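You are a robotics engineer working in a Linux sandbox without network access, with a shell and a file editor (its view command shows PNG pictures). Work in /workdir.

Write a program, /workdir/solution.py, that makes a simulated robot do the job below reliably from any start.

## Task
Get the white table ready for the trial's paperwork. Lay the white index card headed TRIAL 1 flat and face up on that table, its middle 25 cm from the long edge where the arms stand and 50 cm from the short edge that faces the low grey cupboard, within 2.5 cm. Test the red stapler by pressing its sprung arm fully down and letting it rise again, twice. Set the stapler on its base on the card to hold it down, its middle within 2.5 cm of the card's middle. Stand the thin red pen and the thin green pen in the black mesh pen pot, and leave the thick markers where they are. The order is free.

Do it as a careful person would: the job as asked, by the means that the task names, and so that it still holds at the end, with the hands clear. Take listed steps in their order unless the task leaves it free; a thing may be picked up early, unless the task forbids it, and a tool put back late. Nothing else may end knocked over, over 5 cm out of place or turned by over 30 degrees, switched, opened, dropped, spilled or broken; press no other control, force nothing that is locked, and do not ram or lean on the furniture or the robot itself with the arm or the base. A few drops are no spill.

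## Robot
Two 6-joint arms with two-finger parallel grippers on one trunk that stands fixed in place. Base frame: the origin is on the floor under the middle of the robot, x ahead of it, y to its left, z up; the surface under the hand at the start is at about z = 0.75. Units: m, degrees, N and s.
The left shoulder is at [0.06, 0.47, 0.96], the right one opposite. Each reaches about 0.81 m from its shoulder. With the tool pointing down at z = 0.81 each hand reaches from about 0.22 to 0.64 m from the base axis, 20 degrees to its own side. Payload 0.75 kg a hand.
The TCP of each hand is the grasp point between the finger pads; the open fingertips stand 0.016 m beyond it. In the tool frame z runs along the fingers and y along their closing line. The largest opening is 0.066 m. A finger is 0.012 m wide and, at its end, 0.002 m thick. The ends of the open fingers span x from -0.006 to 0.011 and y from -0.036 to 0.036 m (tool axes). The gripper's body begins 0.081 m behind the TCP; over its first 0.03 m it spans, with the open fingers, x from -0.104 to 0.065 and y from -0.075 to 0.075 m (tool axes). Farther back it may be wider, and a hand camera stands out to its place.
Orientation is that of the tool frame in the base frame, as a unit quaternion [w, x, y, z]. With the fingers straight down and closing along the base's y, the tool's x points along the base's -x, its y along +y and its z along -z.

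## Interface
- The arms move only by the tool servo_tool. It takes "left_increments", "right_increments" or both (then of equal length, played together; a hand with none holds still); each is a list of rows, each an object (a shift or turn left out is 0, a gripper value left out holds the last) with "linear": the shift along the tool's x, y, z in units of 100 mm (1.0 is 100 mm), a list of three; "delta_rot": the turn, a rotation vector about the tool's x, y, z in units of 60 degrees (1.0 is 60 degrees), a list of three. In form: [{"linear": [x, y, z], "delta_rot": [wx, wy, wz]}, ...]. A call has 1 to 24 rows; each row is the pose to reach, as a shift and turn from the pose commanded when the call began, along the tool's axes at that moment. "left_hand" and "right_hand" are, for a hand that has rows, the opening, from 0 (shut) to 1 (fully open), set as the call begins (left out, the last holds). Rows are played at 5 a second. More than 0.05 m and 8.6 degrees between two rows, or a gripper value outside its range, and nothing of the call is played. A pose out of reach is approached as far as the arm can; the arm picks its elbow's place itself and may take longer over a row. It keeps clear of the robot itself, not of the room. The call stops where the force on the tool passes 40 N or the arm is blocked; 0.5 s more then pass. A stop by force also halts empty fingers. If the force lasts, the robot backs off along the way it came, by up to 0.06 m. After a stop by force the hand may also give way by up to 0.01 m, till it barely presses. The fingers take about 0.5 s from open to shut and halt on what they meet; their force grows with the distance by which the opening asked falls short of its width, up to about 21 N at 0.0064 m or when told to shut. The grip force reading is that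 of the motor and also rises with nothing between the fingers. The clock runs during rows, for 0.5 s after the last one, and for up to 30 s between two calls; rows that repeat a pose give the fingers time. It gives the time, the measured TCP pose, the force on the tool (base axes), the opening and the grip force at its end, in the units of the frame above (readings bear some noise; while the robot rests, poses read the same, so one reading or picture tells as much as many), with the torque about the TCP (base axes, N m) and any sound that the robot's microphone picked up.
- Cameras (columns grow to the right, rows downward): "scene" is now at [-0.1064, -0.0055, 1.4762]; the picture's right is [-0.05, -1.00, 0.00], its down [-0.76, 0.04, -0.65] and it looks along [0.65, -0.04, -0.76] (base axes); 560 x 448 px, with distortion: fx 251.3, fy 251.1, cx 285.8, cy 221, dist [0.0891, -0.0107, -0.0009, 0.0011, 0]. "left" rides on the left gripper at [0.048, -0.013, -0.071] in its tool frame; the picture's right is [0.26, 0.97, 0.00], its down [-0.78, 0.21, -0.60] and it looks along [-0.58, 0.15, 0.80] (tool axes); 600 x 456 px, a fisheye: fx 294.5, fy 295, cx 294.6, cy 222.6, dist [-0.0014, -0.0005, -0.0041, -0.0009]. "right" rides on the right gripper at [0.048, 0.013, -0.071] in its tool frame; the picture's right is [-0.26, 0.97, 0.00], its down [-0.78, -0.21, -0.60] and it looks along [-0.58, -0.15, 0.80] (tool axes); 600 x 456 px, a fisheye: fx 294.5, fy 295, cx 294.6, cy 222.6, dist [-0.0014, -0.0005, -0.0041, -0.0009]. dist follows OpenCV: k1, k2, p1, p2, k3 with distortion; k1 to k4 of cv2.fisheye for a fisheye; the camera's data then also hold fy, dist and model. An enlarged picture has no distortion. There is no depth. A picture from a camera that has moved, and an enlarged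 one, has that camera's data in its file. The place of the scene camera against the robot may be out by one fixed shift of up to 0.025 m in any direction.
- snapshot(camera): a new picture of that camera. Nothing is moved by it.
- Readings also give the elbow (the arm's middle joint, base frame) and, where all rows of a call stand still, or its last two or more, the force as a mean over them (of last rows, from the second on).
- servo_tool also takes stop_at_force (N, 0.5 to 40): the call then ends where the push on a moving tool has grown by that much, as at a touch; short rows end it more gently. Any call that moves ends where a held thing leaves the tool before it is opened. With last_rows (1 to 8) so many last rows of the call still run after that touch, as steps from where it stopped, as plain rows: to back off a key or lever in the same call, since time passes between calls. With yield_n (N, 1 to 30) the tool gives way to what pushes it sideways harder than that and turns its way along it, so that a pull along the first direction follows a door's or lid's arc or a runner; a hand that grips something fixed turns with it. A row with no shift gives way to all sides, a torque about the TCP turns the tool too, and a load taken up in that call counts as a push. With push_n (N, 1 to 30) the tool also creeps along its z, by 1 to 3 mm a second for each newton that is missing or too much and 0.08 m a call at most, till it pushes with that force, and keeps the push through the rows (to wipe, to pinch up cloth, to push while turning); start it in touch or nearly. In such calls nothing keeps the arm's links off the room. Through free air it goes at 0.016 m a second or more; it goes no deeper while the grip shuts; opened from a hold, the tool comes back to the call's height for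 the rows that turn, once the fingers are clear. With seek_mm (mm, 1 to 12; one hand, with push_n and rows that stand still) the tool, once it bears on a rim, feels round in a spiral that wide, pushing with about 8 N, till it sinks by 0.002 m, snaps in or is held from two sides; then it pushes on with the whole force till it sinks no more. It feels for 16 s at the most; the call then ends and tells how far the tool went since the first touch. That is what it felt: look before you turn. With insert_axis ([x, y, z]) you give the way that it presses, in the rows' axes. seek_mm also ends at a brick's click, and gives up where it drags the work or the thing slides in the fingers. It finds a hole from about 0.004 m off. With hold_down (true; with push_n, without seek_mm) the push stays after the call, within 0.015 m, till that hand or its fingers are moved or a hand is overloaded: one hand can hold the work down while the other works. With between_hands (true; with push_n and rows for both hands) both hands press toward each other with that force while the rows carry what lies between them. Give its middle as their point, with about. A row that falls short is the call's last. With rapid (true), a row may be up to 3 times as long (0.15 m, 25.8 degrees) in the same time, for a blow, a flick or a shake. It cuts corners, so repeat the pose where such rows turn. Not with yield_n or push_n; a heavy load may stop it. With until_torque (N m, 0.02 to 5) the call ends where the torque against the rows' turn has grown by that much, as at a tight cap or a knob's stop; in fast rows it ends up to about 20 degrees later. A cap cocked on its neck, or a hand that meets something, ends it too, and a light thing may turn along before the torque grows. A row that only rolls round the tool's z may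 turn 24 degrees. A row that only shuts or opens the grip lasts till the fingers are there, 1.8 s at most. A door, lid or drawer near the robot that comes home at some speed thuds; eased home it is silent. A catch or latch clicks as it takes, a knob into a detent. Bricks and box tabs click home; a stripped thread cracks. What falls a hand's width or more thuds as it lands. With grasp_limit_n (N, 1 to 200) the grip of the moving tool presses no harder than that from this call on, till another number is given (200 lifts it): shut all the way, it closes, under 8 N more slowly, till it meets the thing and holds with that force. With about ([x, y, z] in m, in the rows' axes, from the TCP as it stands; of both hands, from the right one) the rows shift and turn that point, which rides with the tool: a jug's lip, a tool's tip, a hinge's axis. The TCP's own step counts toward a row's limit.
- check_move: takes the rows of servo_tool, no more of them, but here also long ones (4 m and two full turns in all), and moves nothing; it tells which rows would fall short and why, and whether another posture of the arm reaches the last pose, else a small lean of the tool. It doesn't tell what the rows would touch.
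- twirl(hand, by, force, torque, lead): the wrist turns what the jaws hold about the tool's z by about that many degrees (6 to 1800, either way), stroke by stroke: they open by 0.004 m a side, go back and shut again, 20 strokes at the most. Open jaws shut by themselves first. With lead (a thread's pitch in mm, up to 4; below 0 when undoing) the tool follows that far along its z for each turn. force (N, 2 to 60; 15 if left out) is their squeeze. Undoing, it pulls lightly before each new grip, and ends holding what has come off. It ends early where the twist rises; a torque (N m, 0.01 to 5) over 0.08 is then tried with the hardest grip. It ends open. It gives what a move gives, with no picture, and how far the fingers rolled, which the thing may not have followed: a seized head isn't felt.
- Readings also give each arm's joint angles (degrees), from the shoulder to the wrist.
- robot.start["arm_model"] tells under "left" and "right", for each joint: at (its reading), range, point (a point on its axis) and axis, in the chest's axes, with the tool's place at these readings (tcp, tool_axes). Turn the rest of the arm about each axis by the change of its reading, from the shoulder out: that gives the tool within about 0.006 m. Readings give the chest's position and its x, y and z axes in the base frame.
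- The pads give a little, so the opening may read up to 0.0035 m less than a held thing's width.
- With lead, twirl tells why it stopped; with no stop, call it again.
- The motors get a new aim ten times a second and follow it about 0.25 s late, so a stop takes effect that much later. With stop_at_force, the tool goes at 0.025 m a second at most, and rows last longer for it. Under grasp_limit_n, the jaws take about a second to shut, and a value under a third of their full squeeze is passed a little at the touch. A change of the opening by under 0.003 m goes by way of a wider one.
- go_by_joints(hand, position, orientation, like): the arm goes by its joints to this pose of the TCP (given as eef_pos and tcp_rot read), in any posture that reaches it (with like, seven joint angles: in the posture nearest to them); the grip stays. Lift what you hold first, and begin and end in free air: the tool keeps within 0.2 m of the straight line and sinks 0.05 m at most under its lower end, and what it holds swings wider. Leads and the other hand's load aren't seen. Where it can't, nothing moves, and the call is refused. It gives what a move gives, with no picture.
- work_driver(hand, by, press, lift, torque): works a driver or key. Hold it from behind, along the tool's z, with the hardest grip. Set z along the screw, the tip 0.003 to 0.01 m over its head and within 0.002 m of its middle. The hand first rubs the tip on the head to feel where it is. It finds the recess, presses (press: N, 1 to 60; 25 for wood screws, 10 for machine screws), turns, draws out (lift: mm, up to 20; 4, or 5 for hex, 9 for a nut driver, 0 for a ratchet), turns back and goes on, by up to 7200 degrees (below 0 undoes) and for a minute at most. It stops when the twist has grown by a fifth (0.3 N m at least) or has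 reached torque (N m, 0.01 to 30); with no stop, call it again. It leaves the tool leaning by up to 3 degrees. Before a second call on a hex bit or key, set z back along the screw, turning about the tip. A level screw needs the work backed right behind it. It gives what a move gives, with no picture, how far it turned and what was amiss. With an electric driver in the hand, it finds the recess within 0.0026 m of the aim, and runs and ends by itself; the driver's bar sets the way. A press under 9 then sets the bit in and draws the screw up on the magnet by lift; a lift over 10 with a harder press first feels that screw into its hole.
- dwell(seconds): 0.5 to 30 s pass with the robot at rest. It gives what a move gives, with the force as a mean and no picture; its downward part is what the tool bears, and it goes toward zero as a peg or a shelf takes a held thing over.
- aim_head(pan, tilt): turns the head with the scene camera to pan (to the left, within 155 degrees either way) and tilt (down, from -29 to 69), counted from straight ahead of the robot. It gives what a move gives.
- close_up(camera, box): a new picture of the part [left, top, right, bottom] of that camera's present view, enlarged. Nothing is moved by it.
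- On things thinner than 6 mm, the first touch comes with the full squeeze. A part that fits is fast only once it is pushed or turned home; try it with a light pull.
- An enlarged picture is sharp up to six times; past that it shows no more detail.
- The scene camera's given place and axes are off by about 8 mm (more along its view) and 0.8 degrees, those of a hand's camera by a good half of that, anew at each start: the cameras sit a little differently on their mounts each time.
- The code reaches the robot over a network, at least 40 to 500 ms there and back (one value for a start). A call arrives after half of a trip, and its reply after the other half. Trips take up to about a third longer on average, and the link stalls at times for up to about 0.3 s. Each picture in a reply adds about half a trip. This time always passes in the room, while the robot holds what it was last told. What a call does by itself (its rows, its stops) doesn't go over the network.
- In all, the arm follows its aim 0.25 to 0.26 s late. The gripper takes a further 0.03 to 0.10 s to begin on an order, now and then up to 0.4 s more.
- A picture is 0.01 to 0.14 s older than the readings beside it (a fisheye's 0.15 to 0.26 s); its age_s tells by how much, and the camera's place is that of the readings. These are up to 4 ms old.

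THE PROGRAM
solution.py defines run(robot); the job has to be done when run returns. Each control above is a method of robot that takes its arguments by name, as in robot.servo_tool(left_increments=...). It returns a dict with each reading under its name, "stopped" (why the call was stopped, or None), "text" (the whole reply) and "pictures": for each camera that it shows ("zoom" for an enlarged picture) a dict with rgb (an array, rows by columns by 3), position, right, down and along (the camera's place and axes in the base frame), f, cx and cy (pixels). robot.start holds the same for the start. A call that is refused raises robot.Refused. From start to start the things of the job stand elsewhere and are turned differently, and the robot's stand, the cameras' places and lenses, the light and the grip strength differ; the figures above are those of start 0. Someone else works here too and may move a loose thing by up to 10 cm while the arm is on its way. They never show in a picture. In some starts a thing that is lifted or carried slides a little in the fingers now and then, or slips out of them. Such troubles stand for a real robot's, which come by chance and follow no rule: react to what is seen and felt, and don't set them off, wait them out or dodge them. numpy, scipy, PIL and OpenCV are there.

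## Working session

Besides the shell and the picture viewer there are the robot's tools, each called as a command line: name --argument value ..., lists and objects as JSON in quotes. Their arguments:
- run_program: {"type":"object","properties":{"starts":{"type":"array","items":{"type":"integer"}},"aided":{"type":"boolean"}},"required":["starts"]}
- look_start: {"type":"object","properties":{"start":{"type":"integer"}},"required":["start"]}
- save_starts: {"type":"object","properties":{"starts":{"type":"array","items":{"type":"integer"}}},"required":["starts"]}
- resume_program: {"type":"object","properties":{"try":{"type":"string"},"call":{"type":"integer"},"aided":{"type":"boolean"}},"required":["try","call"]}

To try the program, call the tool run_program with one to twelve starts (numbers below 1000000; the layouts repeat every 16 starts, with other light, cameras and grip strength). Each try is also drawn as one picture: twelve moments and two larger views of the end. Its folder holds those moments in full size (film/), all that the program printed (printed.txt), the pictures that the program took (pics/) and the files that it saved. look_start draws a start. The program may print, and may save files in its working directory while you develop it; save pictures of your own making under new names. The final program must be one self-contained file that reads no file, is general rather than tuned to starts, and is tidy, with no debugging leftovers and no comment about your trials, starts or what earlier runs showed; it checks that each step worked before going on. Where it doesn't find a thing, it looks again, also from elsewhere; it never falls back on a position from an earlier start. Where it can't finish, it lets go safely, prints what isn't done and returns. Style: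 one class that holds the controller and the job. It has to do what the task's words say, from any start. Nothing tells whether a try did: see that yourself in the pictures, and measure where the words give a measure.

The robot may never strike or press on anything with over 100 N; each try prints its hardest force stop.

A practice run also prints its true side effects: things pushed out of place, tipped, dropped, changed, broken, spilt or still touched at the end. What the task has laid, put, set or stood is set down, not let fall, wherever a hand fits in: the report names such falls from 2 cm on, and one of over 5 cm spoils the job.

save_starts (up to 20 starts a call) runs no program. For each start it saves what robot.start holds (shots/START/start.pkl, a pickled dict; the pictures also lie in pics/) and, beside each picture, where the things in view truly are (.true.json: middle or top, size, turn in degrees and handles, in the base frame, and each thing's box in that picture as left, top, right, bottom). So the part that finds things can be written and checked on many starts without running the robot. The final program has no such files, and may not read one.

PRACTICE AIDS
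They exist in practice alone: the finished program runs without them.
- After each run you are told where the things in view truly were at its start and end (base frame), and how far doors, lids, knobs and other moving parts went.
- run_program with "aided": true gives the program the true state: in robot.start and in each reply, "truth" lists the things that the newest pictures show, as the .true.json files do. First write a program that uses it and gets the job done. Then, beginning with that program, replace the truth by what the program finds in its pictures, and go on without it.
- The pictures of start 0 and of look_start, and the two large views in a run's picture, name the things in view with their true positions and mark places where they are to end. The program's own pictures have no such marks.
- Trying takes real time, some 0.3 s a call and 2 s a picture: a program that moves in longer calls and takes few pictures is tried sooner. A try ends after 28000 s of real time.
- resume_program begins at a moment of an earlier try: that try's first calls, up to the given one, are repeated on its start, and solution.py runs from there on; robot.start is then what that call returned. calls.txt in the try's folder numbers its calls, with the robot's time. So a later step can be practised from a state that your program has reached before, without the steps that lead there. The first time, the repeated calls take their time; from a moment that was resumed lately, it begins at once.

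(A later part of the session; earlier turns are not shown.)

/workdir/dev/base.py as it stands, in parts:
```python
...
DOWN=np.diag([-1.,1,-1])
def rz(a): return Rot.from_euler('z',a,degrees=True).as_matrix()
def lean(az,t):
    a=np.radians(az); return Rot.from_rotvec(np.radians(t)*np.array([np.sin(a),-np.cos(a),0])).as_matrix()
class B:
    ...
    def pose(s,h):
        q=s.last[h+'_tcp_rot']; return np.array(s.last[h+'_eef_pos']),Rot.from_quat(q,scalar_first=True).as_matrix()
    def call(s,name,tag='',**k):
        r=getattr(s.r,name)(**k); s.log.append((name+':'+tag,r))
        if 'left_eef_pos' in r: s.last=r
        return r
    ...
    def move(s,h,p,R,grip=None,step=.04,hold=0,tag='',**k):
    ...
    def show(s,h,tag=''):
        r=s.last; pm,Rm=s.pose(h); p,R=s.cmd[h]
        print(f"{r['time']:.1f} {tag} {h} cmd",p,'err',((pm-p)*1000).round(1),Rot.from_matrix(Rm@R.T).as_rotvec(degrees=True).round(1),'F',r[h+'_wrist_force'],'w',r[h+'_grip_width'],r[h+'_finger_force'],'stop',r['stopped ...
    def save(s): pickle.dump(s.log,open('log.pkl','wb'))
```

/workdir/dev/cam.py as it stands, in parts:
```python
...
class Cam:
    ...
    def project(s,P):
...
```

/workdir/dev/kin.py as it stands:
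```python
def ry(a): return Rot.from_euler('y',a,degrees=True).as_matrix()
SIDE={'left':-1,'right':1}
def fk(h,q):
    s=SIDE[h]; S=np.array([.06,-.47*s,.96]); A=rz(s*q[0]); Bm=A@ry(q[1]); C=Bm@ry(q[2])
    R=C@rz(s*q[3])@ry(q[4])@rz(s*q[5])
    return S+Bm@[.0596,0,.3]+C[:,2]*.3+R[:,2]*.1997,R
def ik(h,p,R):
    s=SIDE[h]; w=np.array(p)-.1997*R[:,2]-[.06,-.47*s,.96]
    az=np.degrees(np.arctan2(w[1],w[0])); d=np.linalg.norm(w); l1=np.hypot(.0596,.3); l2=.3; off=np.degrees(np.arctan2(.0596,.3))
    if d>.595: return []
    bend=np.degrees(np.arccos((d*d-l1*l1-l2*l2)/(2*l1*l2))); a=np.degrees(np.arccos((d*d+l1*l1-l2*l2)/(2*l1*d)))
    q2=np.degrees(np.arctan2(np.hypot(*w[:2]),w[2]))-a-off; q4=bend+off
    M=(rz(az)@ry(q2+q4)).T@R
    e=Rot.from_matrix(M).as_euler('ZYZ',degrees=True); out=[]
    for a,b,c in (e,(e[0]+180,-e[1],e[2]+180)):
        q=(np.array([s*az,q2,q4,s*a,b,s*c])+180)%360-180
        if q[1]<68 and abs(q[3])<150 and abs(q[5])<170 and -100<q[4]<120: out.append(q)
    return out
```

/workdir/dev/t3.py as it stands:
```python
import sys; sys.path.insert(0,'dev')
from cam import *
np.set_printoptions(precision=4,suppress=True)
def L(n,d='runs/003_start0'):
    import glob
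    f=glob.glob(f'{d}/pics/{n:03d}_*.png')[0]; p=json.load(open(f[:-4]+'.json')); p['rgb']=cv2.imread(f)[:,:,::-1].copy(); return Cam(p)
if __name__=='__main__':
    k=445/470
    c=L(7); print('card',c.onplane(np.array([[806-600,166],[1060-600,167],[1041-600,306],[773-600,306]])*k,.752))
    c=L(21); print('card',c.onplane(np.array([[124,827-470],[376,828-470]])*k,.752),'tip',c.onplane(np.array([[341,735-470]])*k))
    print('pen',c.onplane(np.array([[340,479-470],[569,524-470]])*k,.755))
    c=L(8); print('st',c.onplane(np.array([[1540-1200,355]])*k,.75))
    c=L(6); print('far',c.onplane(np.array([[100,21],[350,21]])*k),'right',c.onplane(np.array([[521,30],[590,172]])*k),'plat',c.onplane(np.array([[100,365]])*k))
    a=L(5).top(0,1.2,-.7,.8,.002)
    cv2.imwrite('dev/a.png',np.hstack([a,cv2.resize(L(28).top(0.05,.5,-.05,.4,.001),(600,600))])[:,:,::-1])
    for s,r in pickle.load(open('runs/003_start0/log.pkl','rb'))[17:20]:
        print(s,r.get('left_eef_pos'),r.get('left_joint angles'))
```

View /workdir/dev/a.png

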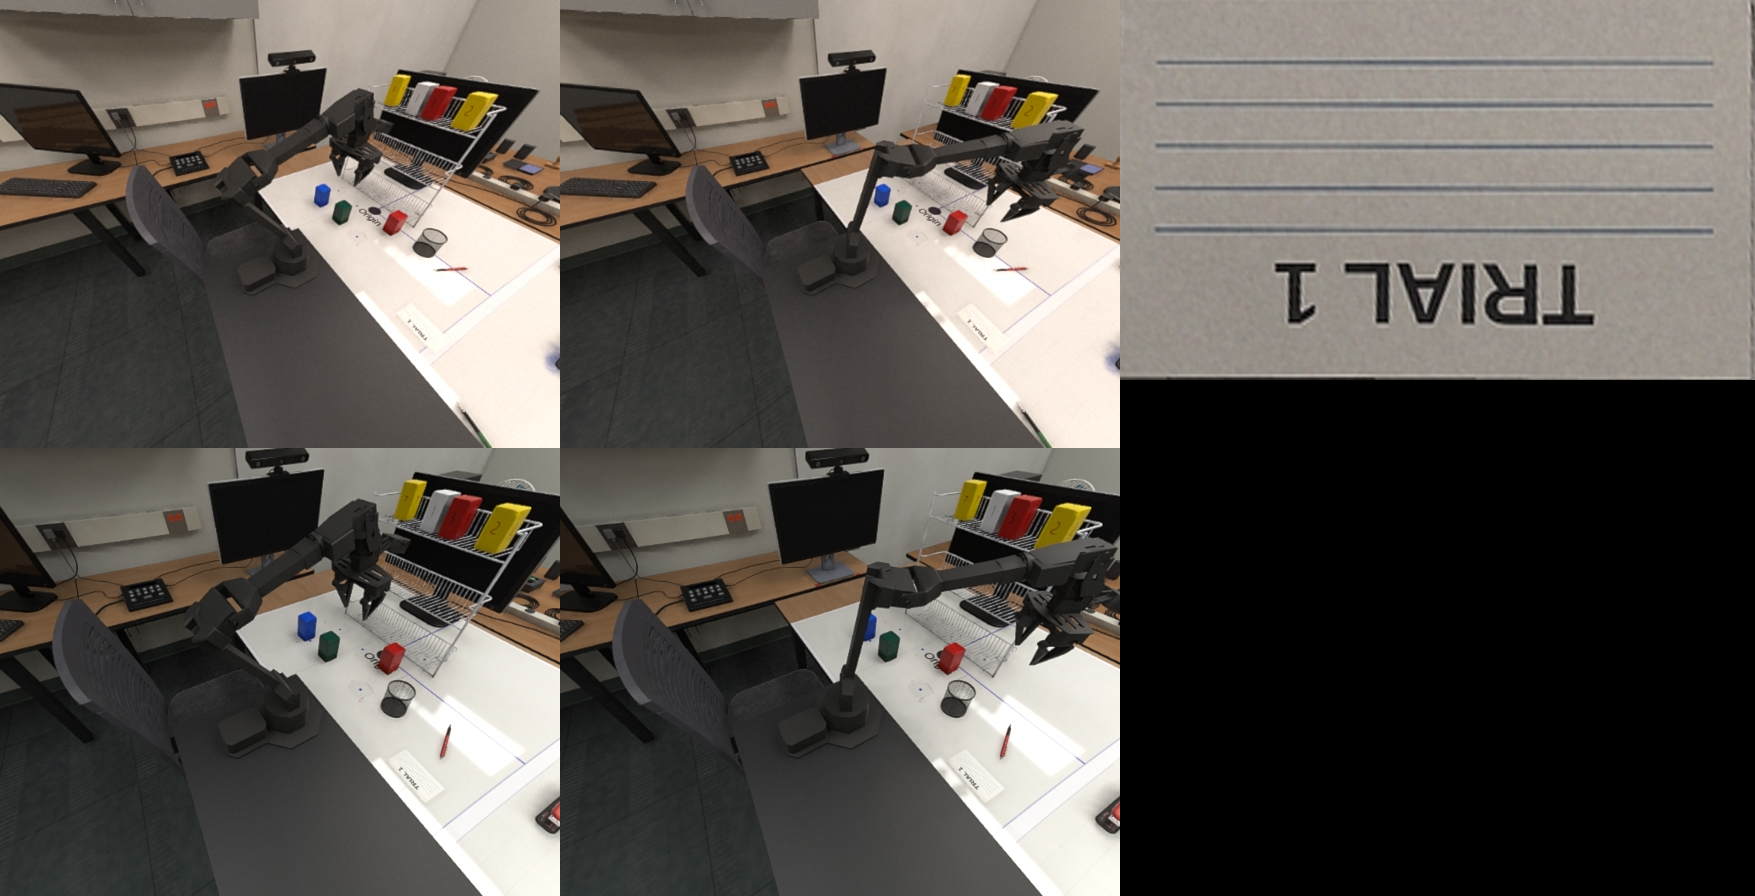

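```bash
cd /workdir; cat > dev/t5.py <<'E'
import sys; sys.path.insert(0,'dev')
from t3 import *
from base import *
from scipy.optimize import least_squares
from scipy.ndimage import map_coordinates
np.set_printoptions(precision=1,suppress=True,linewidth=200,sign=' ',floatmode='fixed')
T=cv2.imread('dev/card.png')[:,:,2].astype(np.float32); T=cv2.resize(T,(254,152),interpolation=cv2.INTER_AREA)
def ink(g):
    bg=cv2.morphologyEx(cv2.GaussianBlur(g,(0,0),1),cv2.MORPH_CLOSE,np.ones((13,13),np.uint8)); return np.clip(1-g/np.maximum(bg,1),-.1,.5)*(bg>90)
Ti=ink(T); Ti[:8]=0;Ti[-8:]=0;Ti[:,:8]=0;Ti[:,-8:]=0
def solve(C,card):
    C.rgb=np.ascontiguousarray(C.rgb[:,:,0]).astype(np.float32)
    top=C.top(card[0]-.1,card[0]+.1,card[1]-.12,card[1]+.12,.0005,.752); I=ink(top)
    best=None
    for a in range(-8,9,2):
      for sc in(.9,.95,1,1.05,1.1):
        M=cv2.getRotationMatrix2D((127,76),a,sc); t=cv2.warpAffine(cv2.GaussianBlur(Ti,(0,0),2),M,(254,152))
        r=cv2.matchTemplate(cv2.GaussianBlur(I,(0,0),2),t,cv2.TM_CCOEFF_NORMED); _,v,_,l=cv2.minMaxLoc(r)
        if best is None or v>best[0]: M[:,2]+=l; best=(v,M)
    H=np.vstack([best[1],[0,0,1]]).astype(np.float32)
    for sg in(3,1.5,.8):
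        cc,H=cv2.findTransformECC(cv2.GaussianBlur(Ti,(0,0),sg),cv2.GaussianBlur(I,(0,0),sg),H,cv2.MOTION_HOMOGRAPHY,(3,100,1e-6),None,1)
    g=np.array([[u,v] for u in np.linspace(20,234,5) for v in np.linspace(20,130,4)])
    q=cv2.perspectiveTransform(g[None],H.astype(float))[0]
    uv=C.project(np.c_[card[0]+.1-q[:,1]*.0005,card[1]+.12-q[:,0]*.0005,np.full(len(q),.752)])
    P=np.c_[card[0]+.038-(g[:,1]+.3)*.0005,card[1]+.0635-(g[:,0]+.3)*.0005,np.full(len(q),.752)]
    p0,R0=C.pos.copy(),C.R.copy()
    def f(x):
        C.pos=p0+x[:3]/1000; C.R=Rot.from_rotvec(np.radians(x[3:])).as_matrix()@R0; return (C.project(P)-uv).ravel()
    r=least_squares(f,np.zeros(6)); f(r.x); return cc,r.fun.std(),r.x,p0
out=[]
for s in(5,9,2):
    log=pickle.load(open(f'runs/004_start{s}/log.pkl','rb'))
    card=[t for t in log[0][1]['truth'] if t['name']=='trial card'][0]['centre']
    for i,(n,r) in enumerate(log):
        if n=='snapshot:look':
            h=list(r['pictures'])[0]; C=Cam(r['pictures'][h]); m=log[i-1][1]
            try: cc,e,x,p0=solve(C,card)
            except cv2.error: continue
            if cc<.8 or e>.6: continue
            p=np.array(m[h+'_eef_pos']); R=Rot.from_quat(m[h+'_tcp_rot'],scalar_first=True).as_matrix(); dR=Rot.from_rotvec(np.radians(x[3:])).as_matrix()
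            d=(C.pos+dR@(p-p0)-p)*1000
            out.append((s,h,d,x[3:],R,np.delete(m[h+'_joint angles'],2)))
pickle.dump(out,open('dev/pnp.pkl','wb'))
for s in(5,9,2):
  for h in('left','right'):
    o=[a for a in out if a[:2]==(s,h)]
    if len(o)<3: continue
    A=np.vstack([np.c_[np.eye(3),a[4]] for a in o]); x=np.linalg.lstsq(A,np.concatenate([a[2] for a in o]),rcond=None)[0]
    print(s,h,'base off',x[:3],'tool off',x[3:])
    for a in o: print('   d',a[2],'res',a[2]-x[:3]-a[4]@x[3:],'rot',a[3],'rot tool',a[4].T@a[3],a[5].round())
E
python3 dev/t5.py
```

```text
5 left base off [ 3.1  4.2  2.7] tool off [ 4.0  7.3  7.8]
   d [ 2.2 13.9 -3.6] res [ 1.0  0.8  0.5] rot [ 1.8  1.0  2.0] rot tool [-0.6  1.6 -2.3] [ 48.0  42.0  69.0   7.0  82.0  19.0]
   d [-3.2 11.5  0.9] res [ 0.7 -0.4  3.0] rot [ 1.3 -0.3  2.2] rot tool [-1.0  0.1 -2.4] [54.0 49.0 56.0 -3.0 94.0 72.0]
   d [-6.0  9.2 -0.5] res [ 0.0 -0.5  0.7] rot [ 2.6  1.2  1.3] rot tool [-1.6  0.6 -2.7] [ 38.0  53.0  57.0  24.0  95.0  48.0]
   d [ 3.6 12.6 -5.7] res [-1.2  0.3 -0.5] rot [ 1.2 -0.3  2.3] rot tool [-1.4  0.5 -2.1] [55.0 26.0 96.0 -4.0 55.0 23.0]
   d [-4.6 -0.9 -4.7] res [ 0.0  0.3 -1.0] rot [ 0.9  1.9  1.9] rot tool [-1.5 -0.8 -2.3] [  46.0   24.0  101.0   13.0   51.0  128.0]
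   d [ 4.9 -7.2 -3.4] res [-1.7 -1.3 -1.8] rot [ 0.9  2.0  1.3] rot tool [ 0.8 -1.6 -1.9] [  46.0   16.0  117.0   23.0   31.0 -159.0]
   d [ 6.9 -3.8 -5.0] res [ 1.1  0.9 -1.0] rot [ 1.1  1.3  2.1] rot tool [ 0.9 -1.2 -2.2] [  52.0   23.0  100.0    4.0   51.0 -142.0]
   d [-3.9  7.3 -5.1] res [ 0.3  0.6  0.6] rot [ 0.7  0.4  2.2] rot tool [-0.9 -0.3 -2.1] [ 56.0  27.0  94.0  -5.0  57.0 103.0]
   d [-2.4 11.4 -4.2] res [-0.5 -0.2  0.2] rot [ 2.2  1.3  1.6] rot tool [-1.1  1.4 -2.4] [ 41.0  43.0  71.0  19.0  82.0  21.0]
   d [-2.9 -5.2 -1.9] res [ 0.3 -0.6 -0.6] rot [ 2.4  1.7  1.5] rot tool [-0.2 -2.0 -2.7] [  38.0   41.0   76.0   25.0   80.0  156.0]
5 right base off [-4.6 14.8 -9.8] tool off [ -5.7   3.8 -11.0]
   d [-2.3 11.4 -0.4] res [-1.5 -2.9 -3.0] rot [ 0.0 -3.1  1.0] rot tool [ 2.0 -0.6 -2.5] [ 48.0  51.0  62.0  44.0  60.0 -31.0]
   d [  1.7  10.3   1.5] res [ 0.4 -0.0  0.6] rot [ 0.3 -2.6  1.9] rot tool [-1.0 -1.1 -2.9] [ 59.0  39.0  80.0  19.0  35.0  70.0]
   d [-14.6  20.2   1.8] res [-1.3  2.7  2.4] rot [-0.3 -1.1  2.5] rot tool [ 0.1 -1.1 -2.5] [ 76.0  41.0  81.0 -44.0  39.0  25.0]
   d [-9.6  9.1  0.5] res [ 1.5 -0.4  0.5] rot [ 0.8 -3.0  1.6] rot tool [ 1.6  1.3 -2.8] [  58.0   42.0   73.0   22.0   46.0 -105.0]
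   d [-8.3  7.2 -1.1] res [ 1.0  1.8  1.0] rot [ 1.0 -2.0  2.4] rot tool [ 0.8  1.6 -2.8] [  64.0   41.0   73.0    2.0   44.0 -145.0]
   d [-5.0  7.0 -0.1] res [ 1.7 -3.2 -2.2] rot [ 1.0 -1.1  3.6] rot tool [-1.8  2.4 -2.4] [ 80.0  56.0  51.0 -37.0  70.0 165.0]
   d [-5.0 16.5  4.2] res [-0.9  1.8  1.0] rot [ 0.4 -1.7  2.7] rot tool [-1.3 -0.8 -2.8] [ 70.0  38.0  82.0 -23.0  34.0  78.0]
   d [-2.0  4.8 -2.6] res [ 0.4 -0.2 -1.1] rot [ 1.2 -1.5  2.1] rot tool [-0.4  1.3 -2.5] [  60.0   45.0   64.0   12.0   54.0  159.0]
   d [-10.9  18.8   3.7] res [-1.6  1.7  1.6] rot [ 0.2 -1.2  3.0] rot tool [-1.1 -1.3 -2.8] [ 74.0  38.0  85.0 -39.0  33.0  56.0]
   d [-1.5 15.2  1.8] res [ 0.4 -1.4 -0.9] rot [ 0.0 -2.5  1.6] rot tool [ 1.2 -1.2 -2.5] [ 57.0  47.0  63.0  19.0  54.0   8.0]
9 left base off [ 2.0  4.9  7.5] tool off [-2.4  0.6  7.0]
   d [ 3.6 -0.8  1.9] res [-1.5 -0.5 -1.2] rot [-0.0  0.8  0.2] rot tool [ 0.5  0.3 -0.5] [ 52.0  24.0 112.0  30.0  11.0 -46.0]
   d [ 2.1  6.2 -0.3] res [ 1.2  0.2 -0.5] rot [-1.1  1.2 -0.5] rot tool [-1.3  1.1  0.4] [  49.0   40.0   72.0   11.0   62.0  134.0]
   d [-1.2  2.7 -0.5] res [-1.1  0.6 -1.4] rot [-0.2  0.9 -0.5] rot tool [-0.3 -1.0  0.1] [  49.0   30.0   93.0   17.0   40.0 -149.0]
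   d [ 4.5  0.3  0.5] res [ 4.8 -3.6  0.0] rot [ 1.8  4.8 -1.2] rot tool [ 0.9 -5.1  0.7] [  53.0   40.0   71.0    3.0   63.0 -139.0]
   d [ 4.7  6.3 -0.3] res [ 0.9 -0.8 -0.9] rot [-1.0  1.6 -0.7] rot tool [-0.4  1.9  0.6] [ 56.0  44.0  62.0  -5.0  72.0 102.0]
   d [ 3.8  9.9 -0.6] res [-0.3  2.4 -1.4] rot [-0.5  1.6 -0.2] rot tool [-1.6  0.5  0.0] [ 65.0  38.0  79.0 -26.0  58.0 169.0]
   d [ 1.4  8.4  1.8] res [-1.5  1.1  1.3] rot [-2.4 -0.1 -0.8] rot tool [ 1.6  1.9  0.8] [  54.0   47.0   57.0    0.0   77.0  106.0]
   d [-1.1  3.6  0.9] res [-0.9  0.0  0.4] rot [-0.7 -1.6 -0.8] rot tool [ 0.8  0.9  1.5] [  41.0   34.0   90.0   35.0   48.0  129.0]
   d [ 0.2 -0.5  6.8] res [-1.6  0.6  3.7] rot [-0.3 -0.1  0.3] rot tool [-0.3 -0.2 -0.2] [ 41.0  30.0  99.0  46.0  37.0 -97.0]
9 right base off [-1.1  6.6 -4.1] tool off [ -1.2  -1.4 -10.6]
   d [-0.3  1.5  4.5] res [ 1.2 -2.0 -1.7] rot [-0.3 -1.0 -1.6] rot tool [-0.4 -1.1  1.5] [ 55.0  46.0  59.0   2.0  67.0  92.0]
   d [-2.3 -0.3  4.4] res [-0.9 -0.2 -0.0] rot [-1.2 -1.1 -1.5] rot tool [ 0.5 -2.0  0.7] [ 48.0  33.0  92.0  29.0  34.0  52.0]
   d [-4.9  1.2  5.1] res [-3.3 -2.7 -1.2] rot [ 0.0 -3.7 -1.5] rot tool [-2.7 -2.7  1.2] [  55.0   48.0   55.0    2.0   72.0  100.0]
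   d [-7.7  7.5  8.6] res [-2.2  3.4  3.1] rot [ 0.3 -0.4 -1.5] rot tool [ 1.0  0.3  1.2] [ 67.0  31.0 100.0 -53.0  27.0  30.0]
   d [-0.3  2.9  6.5] res [ 0.8 -0.6  0.3] rot [-0.5 -0.6 -1.5] rot tool [ 0.2  1.3  1.0] [  48.0   36.0   85.0   28.0   44.0 -120.0]
   d [-1.5  4.3  6.1] res [ 2.8  0.7  0.3] rot [ 0.1  1.1 -1.2] rot tool [ 0.3 -0.6  1.5] [  54.0   33.0   88.0    9.0   38.0 -160.0]
   d [-8.2  3.6  2.9] res [-0.2 -1.4 -1.2] rot [ 2.2 -1.8 -0.3] rot tool [-2.2  1.1  1.4] [ 72.0  41.0  79.0 -41.0  55.0 170.0]
   d [-1.1  1.8  4.3] res [ 1.3 -0.5 -1.4] rot [-0.5  0.6 -1.3] rot tool [-0.2 -0.4  1.5] [  48.0   38.0   80.0   24.0   49.0  160.0]
   d [ 2.0  5.6  5.9] res [ 2.2  0.1 -0.7] rot [-1.0 -0.3 -1.5] rot tool [-0.6  0.8  1.5] [  48.0   48.0   57.0   18.0   71.0 -128.0]
   d [-5.4  4.8  7.5] res [-1.7  3.2  2.4] rot [-0.7 -0.8 -2.2] rot tool [ 1.6 -1.3  1.4] [ 60.0  30.0  98.0 -19.0  24.0  68.0]
2 left base off [-0.0  0.3 -2.2] tool off [-0.1 -0.2  0.4]
   d [ 0.7  0.4 -3.0] res [ 0.8  0.3 -0.4] rot [-2.1  0.2 -0.1] rot tool [ 1.8 -0.8  0.6] [ 45.0  28.0  94.0   6.0  71.0  15.0]
   d [-0.4  1.2 -2.0] res [-0.4  0.9  0.7] rot [-2.0  0.6 -0.3] rot tool [ 1.7  1.0  0.7] [52.0 32.0 87.0 -3.0 79.0 71.0]
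   d [ 0.1  0.2 -2.7] res [ 0.2  0.1 -0.1] rot [-2.0 -0.3  0.5] rot tool [ 2.0  0.2  0.8] [ 33.0  38.0  85.0  22.0  84.0  39.0]
   d [-2.2 -0.9 -3.1] res [-2.1 -1.0 -0.5] rot [-1.0 -2.1  0.1] rot tool [-0.4 -2.3 -0.1] [ 53.0  13.0 116.0  -5.0  46.0  21.0]
   d [ 2.2  0.7 -2.4] res [ 2.0  0.4  0.3] rot [-1.6  0.5  0.3] rot tool [-0.4  1.6 -0.3] [  42.0   12.0  120.0   15.0   45.0  121.0]
   d [-0.4  0.4 -2.5] res [-0.2  0.2  0.2] rot [-2.0  0.1  0.2] rot tool [ 1.8  0.5  0.9] [ 39.0  44.0  73.0  13.0  93.0  52.0]
   d [ 1.1 -0.5 -2.5] res [ 1.2 -1.0  0.1] rot [-1.8  0.5  0.1] rot tool [-1.8 -0.1 -0.2] [  48.0   11.0  120.0    5.0   44.0 -146.0]
   d [ 0.1  1.1 -2.3] res [-0.1  0.9  0.3] rot [-1.8  0.4 -0.2] rot tool [ 1.0  1.5  0.0] [ 54.0  14.0 115.0  -6.0  49.0 102.0]
   d [-1.4  0.6 -3.1] res [-1.4 -0.1 -0.6] rot [-1.8  0.9  0.1] rot tool [-2.0  0.2  0.5] [  59.0   39.0   80.0  -10.0   88.0 -149.0]
   d [-0.1 -0.6 -2.5] res [ 0.0 -0.7  0.1] rot [-1.6 -1.0  0.2] rot tool [ 1.2 -1.3  0.5] [ 36.0  29.0  95.0  19.0  73.0  13.0]
2 right base off [ 2.8 -7.9  8.2] tool off [-0.7 -0.3  7.1]
   d [ 3.2 -4.3  1.8] res [-0.7  0.7  0.1] rot [-1.6  2.7 -3.0] rot tool [ 2.1  0.0  3.8] [ 66.0  49.0  61.0  11.0  42.0  85.0]
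   d [ 6.0 -4.7  4.3] res [-0.8  0.4  1.4] rot [ 0.2  1.7 -4.3] rot tool [ 0.1  2.2  4.0] [ 82.0  54.0  54.0 -36.0  53.0  18.0]
   d [ 5.1 -5.2  1.2] res [-1.0  0.3 -1.1] rot [-0.5  1.2 -4.2] rot tool [ 2.1 -0.1  3.8] [ 76.0  52.0  57.0 -21.0  47.0  79.0]
   d [ 6.8 -6.2 -0.9] res [ 0.1 -1.1 -3.8] rot [ 1.6  0.1 -2.8] rot tool [ 0.7 -0.8  3.0] [ 79.0  52.0  59.0 -33.0  46.0  51.0]
   d [ 4.0 -4.8  2.2] res [ 0.1  0.4  0.5] rot [-1.2  3.2 -3.4] rot tool [-1.8 -2.3  3.9] [  74.0   52.0   55.0  -12.0   49.0 -113.0]
   d [ 3.7 -4.6  2.1] res [-0.6  0.7  0.5] rot [-1.3  2.6 -3.6] rot tool [-2.2 -1.8  3.7] [  75.0   53.0   52.0  -16.0   51.0 -108.0]
   d [ 1.0 -3.5  4.0] res [ 0.1  0.1  1.3] rot [-0.9  3.5 -1.5] rot tool [-1.3 -1.6  3.3] [  59.0   57.0   49.0   33.0   56.0 -105.0]
   d [ 4.1 -5.2  1.3] res [ 0.2 -0.1 -0.4] rot [-1.5  3.0 -3.4] rot tool [-0.2 -2.8  3.9] [  72.0   47.0   67.0   -9.0   37.0 -161.0]
   d [ 8.5 -5.9  1.5] res [ 2.5 -1.1 -1.1] rot [-0.5  1.6 -4.5] rot tool [ 0.7 -2.6  4.0] [ 76.0  43.0  80.0 -44.0  23.0 166.0]
   d [ 1.6 -3.3  5.4] res [ 0.1 -0.2  2.5] rot [-0.9  3.1 -1.6] rot tool [-1.1  0.9  3.3] [ 56.0  57.0  53.0  43.0  54.0 -24.0]
```

```bash
cd /workdir; cat > dev/e3.py <<'E'
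import sys
def run(robot):
    so=sys.stdout; sys.stdout=open('out.txt','w')
    b=B(robot)
    def T(n): return [t for t in b.last['truth'] if t['name']==n][0]
    def joints(h): return np.delete(b.last[h+'_joint angles'],2)
    def go(h,p,R):
        q=min(ik(h,p,R),key=lambda q:abs(q[3]))
        r=b.call('go_by_joints',hand=h,position=list(p),orientation=list(Rot.from_matrix(R).as_quat(scalar_first=True)),like=list(np.insert(q,2,0.)))
        b.cmd[h]=(np.array(p),R); b.show(h,'go')
    Z=np.array([0,0,1.])
    try:
        card=np.array(T('trial card')['centre']); goal=np.array(T('work table')['top'])+[-.01,-.31,0]
        hd=np.array(T('stapler arm')['handles'][0]); st=np.array(T('stapler')['centre'])
        R=lean(40,12)@DOWN; h='right'
        p=hd-R@[.002,0,.016]
        b.move(h,p+.06*Z,R,grip=.1)
        for dz in np.arange(.012,-.056,-.004):
            r=b.move(h,p+dz*Z,R,step=.01,hold=1); print('    arm',T('stapler arm')['now'],'z',r['right_eef_pos'],[l for l in r['text'].split('\n') if 'sound' in l or 'heard' in l])
            if r['stopped'] or r['right_wrist_force'][2]>31: break
        b.call('snapshot',camera='right')
        b.move(h,p+.1*Z,R,step=.02);print(T('stapler arm'),T('stapler'))
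        b.move(h,[.35,-.3,1.],DOWN,grip=1)
        h='left'; R=lean(-45,20)@rz(-45)@DOWN
        p=card-R@[.008,0,.016]
        b.move(h,p+.06*Z,R,grip=.6)
        for dz in np.arange(.012,-.03,-.003):
            r=b.move(h,p+dz*Z,R,step=.01,hold=1)
            if r['left_wrist_force'][2]>10: break
        b.call('snapshot',camera='left')
        d=goal-card; d[2]=0
        for t in np.linspace(0,1,9)[1:]:
            b.move(h,p+dz*Z+d*t,R,step=.01); print('    card',T('trial card'),card+d*t)
        b.call('snapshot',camera='left')
        b.move(h,p+d+.1*Z,R,step=.02); print(T('trial card'))
        b.move(h,[.3,.3,1.05],DOWN,grip=1)
        h='right'; R=lean(0,20)@DOWN; p=st+[0.0,0,0.003]
        b.move(h,p+.12*Z,R,grip=1); b.call('snapshot',camera='right')
        b.move(h,p+.02*Z,R,step=.02);b.move(h,p,R,step=.01)
        b.move(h,p,R,grip=0,hold=4); print(T('stapler'),T('stapler arm')); b.call('snapshot',camera='right')
        b.move(h,p+.07*Z,R,step=.01); print(T('stapler'))
        sc=Cam(robot.start['pictures']['scene']); uv=sc.project(p+.04*Z); b.call('close_up',camera='scene',box=[uv[0]-46,uv[1]-37,uv[0]+46,uv[1]+37])
        c=np.array(T('trial card')['centre']); c[2]=p[2]
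        b.move(h,c+.07*Z,R,step=.015); print(T('stapler'))
        b.move(h,c,R,step=.01); print(T('stapler'))
        b.move(h,c,R,grip=1,hold=3); b.move(h,c+.15*Z,R); print(T('stapler'),T('trial card'))
    finally: b.save(); sys.stdout.close(); sys.stdout=so
E
cat dev/cam.py dev/base.py dev/kin.py dev/e3.py > solution.py
```

```text
(no output)
```

run_program --starts '[0]' --aided true

```text
start 0: the program ran to its end; ended at 81 s after 53 calls; force stops 0; side effects: none; picture: runs/005_start0/film.png
truly, at the start (base frame, m): trial card middle [0.268, 0.23, 0.751], turned 90.0 degrees; work table top [0.43, 0.31, 0.75], turned 0.0 degrees; stapler arm middle [0.517, -0.121, 0.791], turned to -0.0 degrees (shut 0.0, open 9.0); stapler middle [0.516, -0.121, 0.766], turned 0.0 degrees; pen middle [0.523, 0.147, 0.755], turned -104.0 degrees; pen pot middle [0.412, 0.42, 0.799], turned 66.0 degrees; pen middle [0.286, -0.001, 0.755], turned -71.0 degrees
truly, at the end (base frame, m): trial card middle [0.419, 0.008, 0.751], turned 90.0 degrees; work table top [0.43, 0.31, 0.75], turned 0.0 degrees; stapler arm middle [0.422, 0.012, 0.793], turned to -0.0 degrees (shut 0.0, open 9.0); stapler middle [0.421, 0.012, 0.768], turned -1.0 degrees; pen middle [0.523, 0.147, 0.755], turned -104.0 degrees; pen pot middle [0.412, 0.42, 0.799], turned 66.0 degrees; pen middle [0.286, -0.001, 0.755], turned -71.0 degrees; kitchen scale middle [0.58, -0.37, 0.759], turned -90.0 degrees; board eraser middle [0.78, -0.2, 0.766], turned 80.0 degrees
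truly, parts that move: stapler arm turns from 0 (shut) to 9 (open) degrees: -0 at the start, -0 to 9 on the way, -0 at the end; kitchen scale tare button slides from 0 (shut) to 2 (open) mm: -0 at the start, -0 to -0 on the way, -0 at the end
```

```bash
cd /workdir; sed -e "s/'size': [^]]*], //g; s/'name': //g; s/'handles.*'now'/now/; s/stop None \[\]//; s/'foot_top_z'//g" runs/005_start0/out.txt
```

```text
1.9  right cmd [ 0.4754 -0.1232  0.882 ] err [0.4 2.2 7.2] [ 0.6  0.  -0.2] F [0.0, -0.2, 4.2] w 0.0071 0.0 
3.9  right cmd [ 0.4754 -0.1232  0.834 ] err [1.1 2.5 8.5] [ 0.7 -0.2 -0.1] F [3.0, 2.4, 6.0] w 0.0071 0.1 
    arm -0.0 z [0.4765, -0.1207, 0.8425] []
5.2  right cmd [ 0.4754 -0.1232  0.83  ] err [1.  2.1 8.4] [ 0.8 -0.2 -0.1] F [2.4, 2.5, 5.5] w 0.0071 0.0 
    arm -0.0 z [0.4764, -0.1211, 0.8384] []
6.4  right cmd [ 0.4754 -0.1232  0.826 ] err [0.6 2.4 7.4] [ 0.6 -0.1 -0.1] F [-1.7, -1.0, 4.2] w 0.0071 0.0 
    arm -0.0 z [0.476, -0.1208, 0.8334] []
7.6  right cmd [ 0.4754 -0.1232  0.822 ] err [1.5 3.  8.5] [ 0.7 -0.2 -0.1] F [1.4, 1.7, 4.5] w 0.0071 0.1 
    arm -0.0 z [0.4769, -0.1202, 0.8305] []
8.9  right cmd [ 0.4754 -0.1232  0.818 ] err [1.2 2.7 8.8] [ 0.7 -0.2 -0.1] F [2.7, 2.6, 5.2] w 0.0071 0.0 
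    arm 0.0 z [0.4766, -0.1205, 0.8268] []
10.1  right cmd [ 0.4754 -0.1232  0.814 ] err [1.2 2.8 8.5] [ 0.7 -0.1 -0.1] F [-2.6, -3.0, 6.1] w 0.0071 0.1 
    arm 2.3 z [0.4766, -0.1204, 0.8225] []
11.4  right cmd [ 0.4754 -0.1232  0.81  ] err [ 1.6  3.7 10.3] [ 0.9 -0.3 -0.1] F [1.1, 1.9, 7.0] w 0.0071 0.9 
    arm 3.5 z [0.477, -0.1195, 0.8203] []
12.6  right cmd [ 0.4754 -0.1232  0.806 ] err [ 1.9  3.8 10.7] [ 0.9 -0.3 -0.1] F [-0.6, 0.1, 7.2] w 0.0071 0.1 
    arm 5.7 z [0.4773, -0.1194, 0.8167] []
13.8  right cmd [ 0.4754 -0.1232  0.802 ] err [ 1.9  4.  11.7] [ 0.9 -0.3 -0.1] F [0.7, 1.2, 9.4] w 0.0071 0.8 
    arm 7.3 z [0.4773, -0.1192, 0.8137] []
15.1  right cmd [ 0.4754 -0.1232  0.798 ] err [ 1.6  4.3 12.4] [ 1.  -0.4 -0.1] F [1.5, 1.1, 12.2] w 0.0074 0.7 
    arm 9.0 z [0.477, -0.1189, 0.8104] ['heard: thud']
16.3  right cmd [ 0.4754 -0.1232  0.794 ] err [ 1.8  4.7 16.3] [ 1.1 -0.6 -0.1] F [-2.5, -2.8, 15.6] w 0.0077 1.2 
    arm 9.0 z [0.4772, -0.1185, 0.8103] []
17.6  right cmd [ 0.4754 -0.1232  0.79  ] err [ 2.7  5.8 20.5] [ 1.4 -0.9 -0.1] F [-6.5, -5.2, 17.6] w 0.0074 1.1 
    arm 9.0 z [0.4781, -0.1174, 0.8105] []
18.8  right cmd [ 0.4754 -0.1232  0.786 ] err [ 3.1  6.3 24.5] [ 1.6 -1.  -0.1] F [-8.6, -7.3, 21.7] w 0.0077 1.9 
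    arm 9.0 z [0.4785, -0.1169, 0.8105] []
20.0  right cmd [ 0.4754 -0.1232  0.782 ] err [ 3.6  7.1 28.2] [ 1.7 -1.1  0.1] F [-13.8, -10.8, 26.3] w 0.0081 2.7 
    arm 9.0 z [0.479, -0.1161, 0.8102] []
21.2  right cmd [ 0.4754 -0.1232  0.778 ] err [ 4.3  7.7 32.4] [ 1.8 -1.4 -0.1] F [-15.4, -11.1, 29.3] w 0.0084 2.4 
    arm 9.0 z [0.4797, -0.1155, 0.8104] []
22.5  right cmd [ 0.4754 -0.1232  0.774 ] err [ 4.9  9.1 36.5] [ 2.2 -1.7  0.1] F [-15.8, -11.6, 33.2] w 0.0084 3.3 
    arm 9.0 z [0.4803, -0.1141, 0.8105] []
25.5  right cmd [ 0.4754 -0.1232  0.922 ] err [ -2.8   0.1 -18.6] [-0.8  1.8  0.1] F [0.3, 0.5, -8.1] w 0.0071 0.1 
{'stapler arm', 'centre': [0.521, -0.118, 0.791], now: -0.0, 'shut_open': [0.0, 9.0]} {'stapler', 'centre': [0.519, -0.118, 0.766], 'yaw': 0.0, 'tilt': 0, : [0.75, 0.782]}
27.5  right cmd [ 0.35 -0.3   1.  ] err [ 1.9  5.3 -6.8] [ 0.7  0.3 -0.2] F [10.5, 6.8, 1.6] w 0.0657 0.0 
29.9  left cmd [0.2694 0.2286 0.8288] err [ 2.3 -5.2  6.1] [-0.8 -0.4  0.3] F [0.3, -2.4, 6.5] w 0.04 0.1 
32.0  left cmd [0.2694 0.2286 0.7808] err [ 2.7 -4.   5.6] [-0.7 -0.7 -0.2] F [-0.9, -2.0, 6.9] w 0.04 0.0 
33.2  left cmd [0.2694 0.2286 0.7778] err [ 3.  -3.9  5.4] [-0.7 -0.7 -0.1] F [-0.9, -3.4, 6.1] w 0.04 0.0 
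34.4  left cmd [0.2694 0.2286 0.7748] err [ 2.8 -3.2  5.3] [-0.7 -0.7 -0.2] F [-1.8, -0.5, 6.6] w 0.04 0.0 
35.6  left cmd [0.2694 0.2286 0.7718] err [ 2.5 -3.   5.1] [-0.6 -0.4 -0.1] F [-2.1, -1.4, 4.3] w 0.04 0.1 
36.8  left cmd [0.2694 0.2286 0.7688] err [ 2.4 -2.8  5.4] [-0.6 -0.6 -0.2] F [-4.5, 0.0, 4.8] w 0.04 0.0 
38.0  left cmd [0.2694 0.2286 0.7658] err [ 1.9 -2.3  4.7] [-0.4 -0.4 -0. ] F [-4.6, 2.0, 4.8] w 0.04 0.1 
39.3  left cmd [0.2694 0.2286 0.7628] err [ 1.9 -1.9  5.1] [-0.4 -0.3 -0.2] F [-6.9, 4.0, 7.2] w 0.04 0.0 
40.6  left cmd [0.2694 0.2286 0.7598] err [ 2.3 -1.9  7.5] [-0.5 -0.4 -0.1] F [-10.7, 8.4, 13.2] w 0.04 0.2 
42.7  left cmd [0.2884 0.1998 0.7598] err [ 2.  -1.1  8.1] [-1.  -1.1 -0.2] F [-8.7, 11.4, 12.0] w 0.04 0.0 
    card {'trial card', 'centre': [0.289, 0.202, 0.751], 'yaw': 90.0, 'tilt': 0, : [0.75, 0.752]} [0.287  0.2013 0.751 ]
44.5  left cmd [0.3074 0.1711 0.7598] err [ 2.1 -0.3  7.7] [-0.9 -0.8  0. ] F [-7.5, 10.4, 10.9] w 0.04 0.6 
    card {'trial card', 'centre': [0.309, 0.175, 0.751], 'yaw': 90.0, 'tilt': 0, : [0.75, 0.752]} [0.306  0.1725 0.751 ]
46.1  left cmd [0.3264 0.1423 0.7598] err [ 2.5 -0.4  7.8] [-0.9 -0.8  0. ] F [-6.9, 11.0, 8.6] w 0.04 0.2 
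    card {'trial card', 'centre': [0.329, 0.147, 0.751], 'yaw': 90.0, 'tilt': 0, : [0.75, 0.752]} [0.325  0.1437 0.751 ]
47.8  left cmd [0.3454 0.1136 0.7598] err [ 3.7 -0.4  7.7] [-0.9 -0.7  0.1] F [-7.7, 10.9, 8.4] w 0.04 0.4 
    card {'trial card', 'centre': [0.349, 0.12, 0.751], 'yaw': 90.0, 'tilt': 0, : [0.75, 0.752]} [0.344 0.115 0.751]
49.5  left cmd [0.3644 0.0848 0.7598] err [ 2.5 -0.4  7.7] [-0.7 -0.6  0.2] F [-7.9, 11.7, 7.2] w 0.04 0.2 
    card {'trial card', 'centre': [0.366, 0.092, 0.751], 'yaw': 89.0, 'tilt': 0, : [0.75, 0.752]} [0.363  0.0862 0.751 ]
51.1  left cmd [0.3834 0.0561 0.7598] err [ 2.6 -0.5  7.6] [-0.6 -0.6  0.2] F [-8.1, 13.4, 7.6] w 0.04 0.0 
    card {'trial card', 'centre': [0.385, 0.065, 0.751], 'yaw': 89.0, 'tilt': 0, : [0.75, 0.752]} [0.382  0.0575 0.751 ]
52.8  left cmd [0.4024 0.0273 0.7598] err [2.3 0.1 7.5] [-0.5 -0.5  0. ] F [-9.3, 13.9, 6.5] w 0.04 0.0 
    card {'trial card', 'centre': [0.403, 0.038, 0.751], 'yaw': 89.0, 'tilt': 0, : [0.75, 0.752]} [0.401  0.0287 0.751 ]
54.5  left cmd [ 0.4214 -0.0014  0.7598] err [2.6 1.  7.7] [-0.4 -0.5  0.2] F [-10.7, 16.1, 5.8] w 0.04 0.2 
    card {'trial card', 'centre': [0.421, 0.012, 0.751], 'yaw': 89.0, 'tilt': 0, : [0.75, 0.752]} [0.42  0.    0.751]
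57.0  left cmd [ 0.4214 -0.0014  0.8688] err [ -1.4   4.  -24.2] [1.9 1.2 0.1] F [1.1, -0.3, -8.5] w 0.04 0.0 
{'trial card', 'centre': [0.418, 0.014, 0.751], 'yaw': 89.0, 'tilt': 0, : [0.75, 0.752]}
59.8  left cmd [0.3  0.3  1.05] err [ 2.9 -2.4 -2.2] [ 0.   0.2 -0.5] F [10.3, -8.8, 2.6] w 0.066 0.2 
62.0  right cmd [ 0.516 -0.121  0.889] err [-2.9 -0.4  3.6] [0.5 0.5 0.1] F [-12.2, -12.1, 0.4] w 0.0657 0.0 
64.3  right cmd [ 0.516 -0.121  0.789] err [2.2 4.  8.5] [ 0.6 -0.2 -0.1] F [3.7, 2.0, 5.1] w 0.0657 0.0 
65.7  right cmd [ 0.516 -0.121  0.769] err [1.9 4.3 7.3] [ 0.7 -0.   0. ] F [0.1, 1.1, 5.7] w 0.0657 0.1 
67.9  right cmd [ 0.516 -0.121  0.769] err [2.9 3.9 7.8] [ 0.6 -0.3  0.1] F [3.7, 4.7, 6.9] w 0.0298 21.1 
{'stapler', 'centre': [0.52, -0.115, 0.766], 'yaw': -2.0, 'tilt': 1, : [0.75, 0.783]} {'stapler arm', 'centre': [0.521, -0.115, 0.791], now: 0.0, 'shut_open': [0.0, 9.0]}
70.6  right cmd [ 0.516 -0.121  0.839] err [ -5.5  -3.6 -25.8] [-1.5  2.2 -0.1] F [-0.9, -1.5, -11.1] w 0.0298 20.9 
{'stapler', 'centre': [0.512, -0.122, 0.803], 'yaw': -2.0, 'tilt': 1, : [0.785, 0.821]}
74.3  right cmd [0.418 0.014 0.839] err [ 0.1 -0.9  1.4] [-0.1  0.4  0.1] F [-13.6, -22.5, -2.6] w 0.0298 20.8 
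{'stapler', 'centre': [0.419, 0.016, 0.829], 'yaw': -2.0, 'tilt': 1, : [0.812, 0.846]}
76.5  right cmd [0.418 0.014 0.769] err [ 2.   1.7 10.3] [ 0.1 -0.2  0. ] F [-8.0, -13.4, 7.7] w 0.0298 20.5 
{'stapler', 'centre': [0.421, 0.018, 0.768], 'yaw': -2.0, 'tilt': 1, : [0.752, 0.785]}
78.8  right cmd [0.418 0.014 0.769] err [ 2.1  2.1 10.1] [ 0.3 -0.3  0.2] F [6.6, 11.7, 0.1] w 0.0657 0.0 
80.4  right cmd [0.418 0.014 0.919] err [  0.3  -1.3 -20.9] [-1.6  0.8 -0.1] F [0.1, 0.8, -7.5] w 0.0657 0.1 
{'stapler', 'centre': [0.421, 0.012, 0.768], 'yaw': -1.0, 'tilt': 0, : [0.752, 0.784]} {'trial card', 'centre': [0.419, 0.008, 0.751], 'yaw': 90.0, 'tilt': 0, : [0.75, 0.752]}
```

```bash
cd /workdir; cat > dev/e4.py <<'E'
import sys
def run(robot):
    so=sys.stdout; sys.stdout=open('out.txt','w')
    b=B(robot)
    def goq(h,q):
        p,R=fk(h,q)
        r=b.call('go_by_joints',hand=h,position=list(p),orientation=list(Rot.from_matrix(R).as_quat(scalar_first=True)),like=list(np.insert(q,2,0.)))
        b.cmd[h]=(np.array(p),R); b.show(h,'go')
    def zoom(P,tag):
        uv=sc.project(np.array(P)); lo=np.clip(uv.min(0),0,[559,447]); hi=np.clip(uv.max(0),0,[559,447])
        r=b.call('close_up',tag,camera='scene',box=[*map(float,lo),*map(float,hi)]); print(tag,lo,hi,r['text'],r['pictures']['zoom']['rgb'].shape)
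    def area(x0,x1,y0,y1,z=.75): return [[x,y,z] for x in(x0,x1) for y in (y0,y1)]
    PARK=np.array([0,-35,105,0,100,0.])
    try:
        goq('left',np.array([35,15,65,0,100,35.]))
        b.call('aim_head',pan=65,tilt=42); sc=Cam(b.call('snapshot','side',camera='scene')['pictures']['scene'])
        zoom(area(0,.35,.3,1.3),'edge')
        for h in('left','right'): goq(h,PARK)
        b.call('aim_head',pan=0,tilt=52); sc=Cam(b.call('snapshot','wide',camera='scene')['pictures']['scene'])
        zoom(area(.2,1.2,-.62,.3),'table')
        for y0,y1 in((-.5,-.05),(-.18,.28),(.15,.62)): zoom(area(.19,.75,y0,y1),'tile')
        for h in('left','right'):
            s=-SIDE[h]
            b.move(h,*b.cmd[h],grip=0)
            for x,y in((.26,.3),(.42,.27),(.5,.12),(.36,.02),(.25,.08)):
                p=np.array([x,y*s,.92]); d=p-sc.pos; az=np.degrees(np.arctan2(d[1],d[0])); el=np.degrees(np.arctan2(np.hypot(*d[:2]),-d[2]))
                R=lean(az,min(0,el-45))@rz(az)@DOWN
                qs=ik(h,p,R)
                if not qs: print('no ik',p); continue
                goq(h,min(qs,key=lambda q:abs(q[3]))); b.call('dwell',seconds=.5); b.show(h)
                p=b.pose(h)[0]
                zoom(area(p[0]-.12,p[0]+.12,p[1]-.12,p[1]+.12,p[2]),'tip'+h)
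            b.move(h,*b.cmd[h],grip=1,hold=2); b.call('snapshot','fingers',camera=h)
            goq(h,PARK)
    finally: b.save(); sys.stdout.close(); sys.stdout=so
E
cat dev/cam.py dev/base.py dev/kin.py dev/e4.py > solution.py
```

```text
(no output)
```

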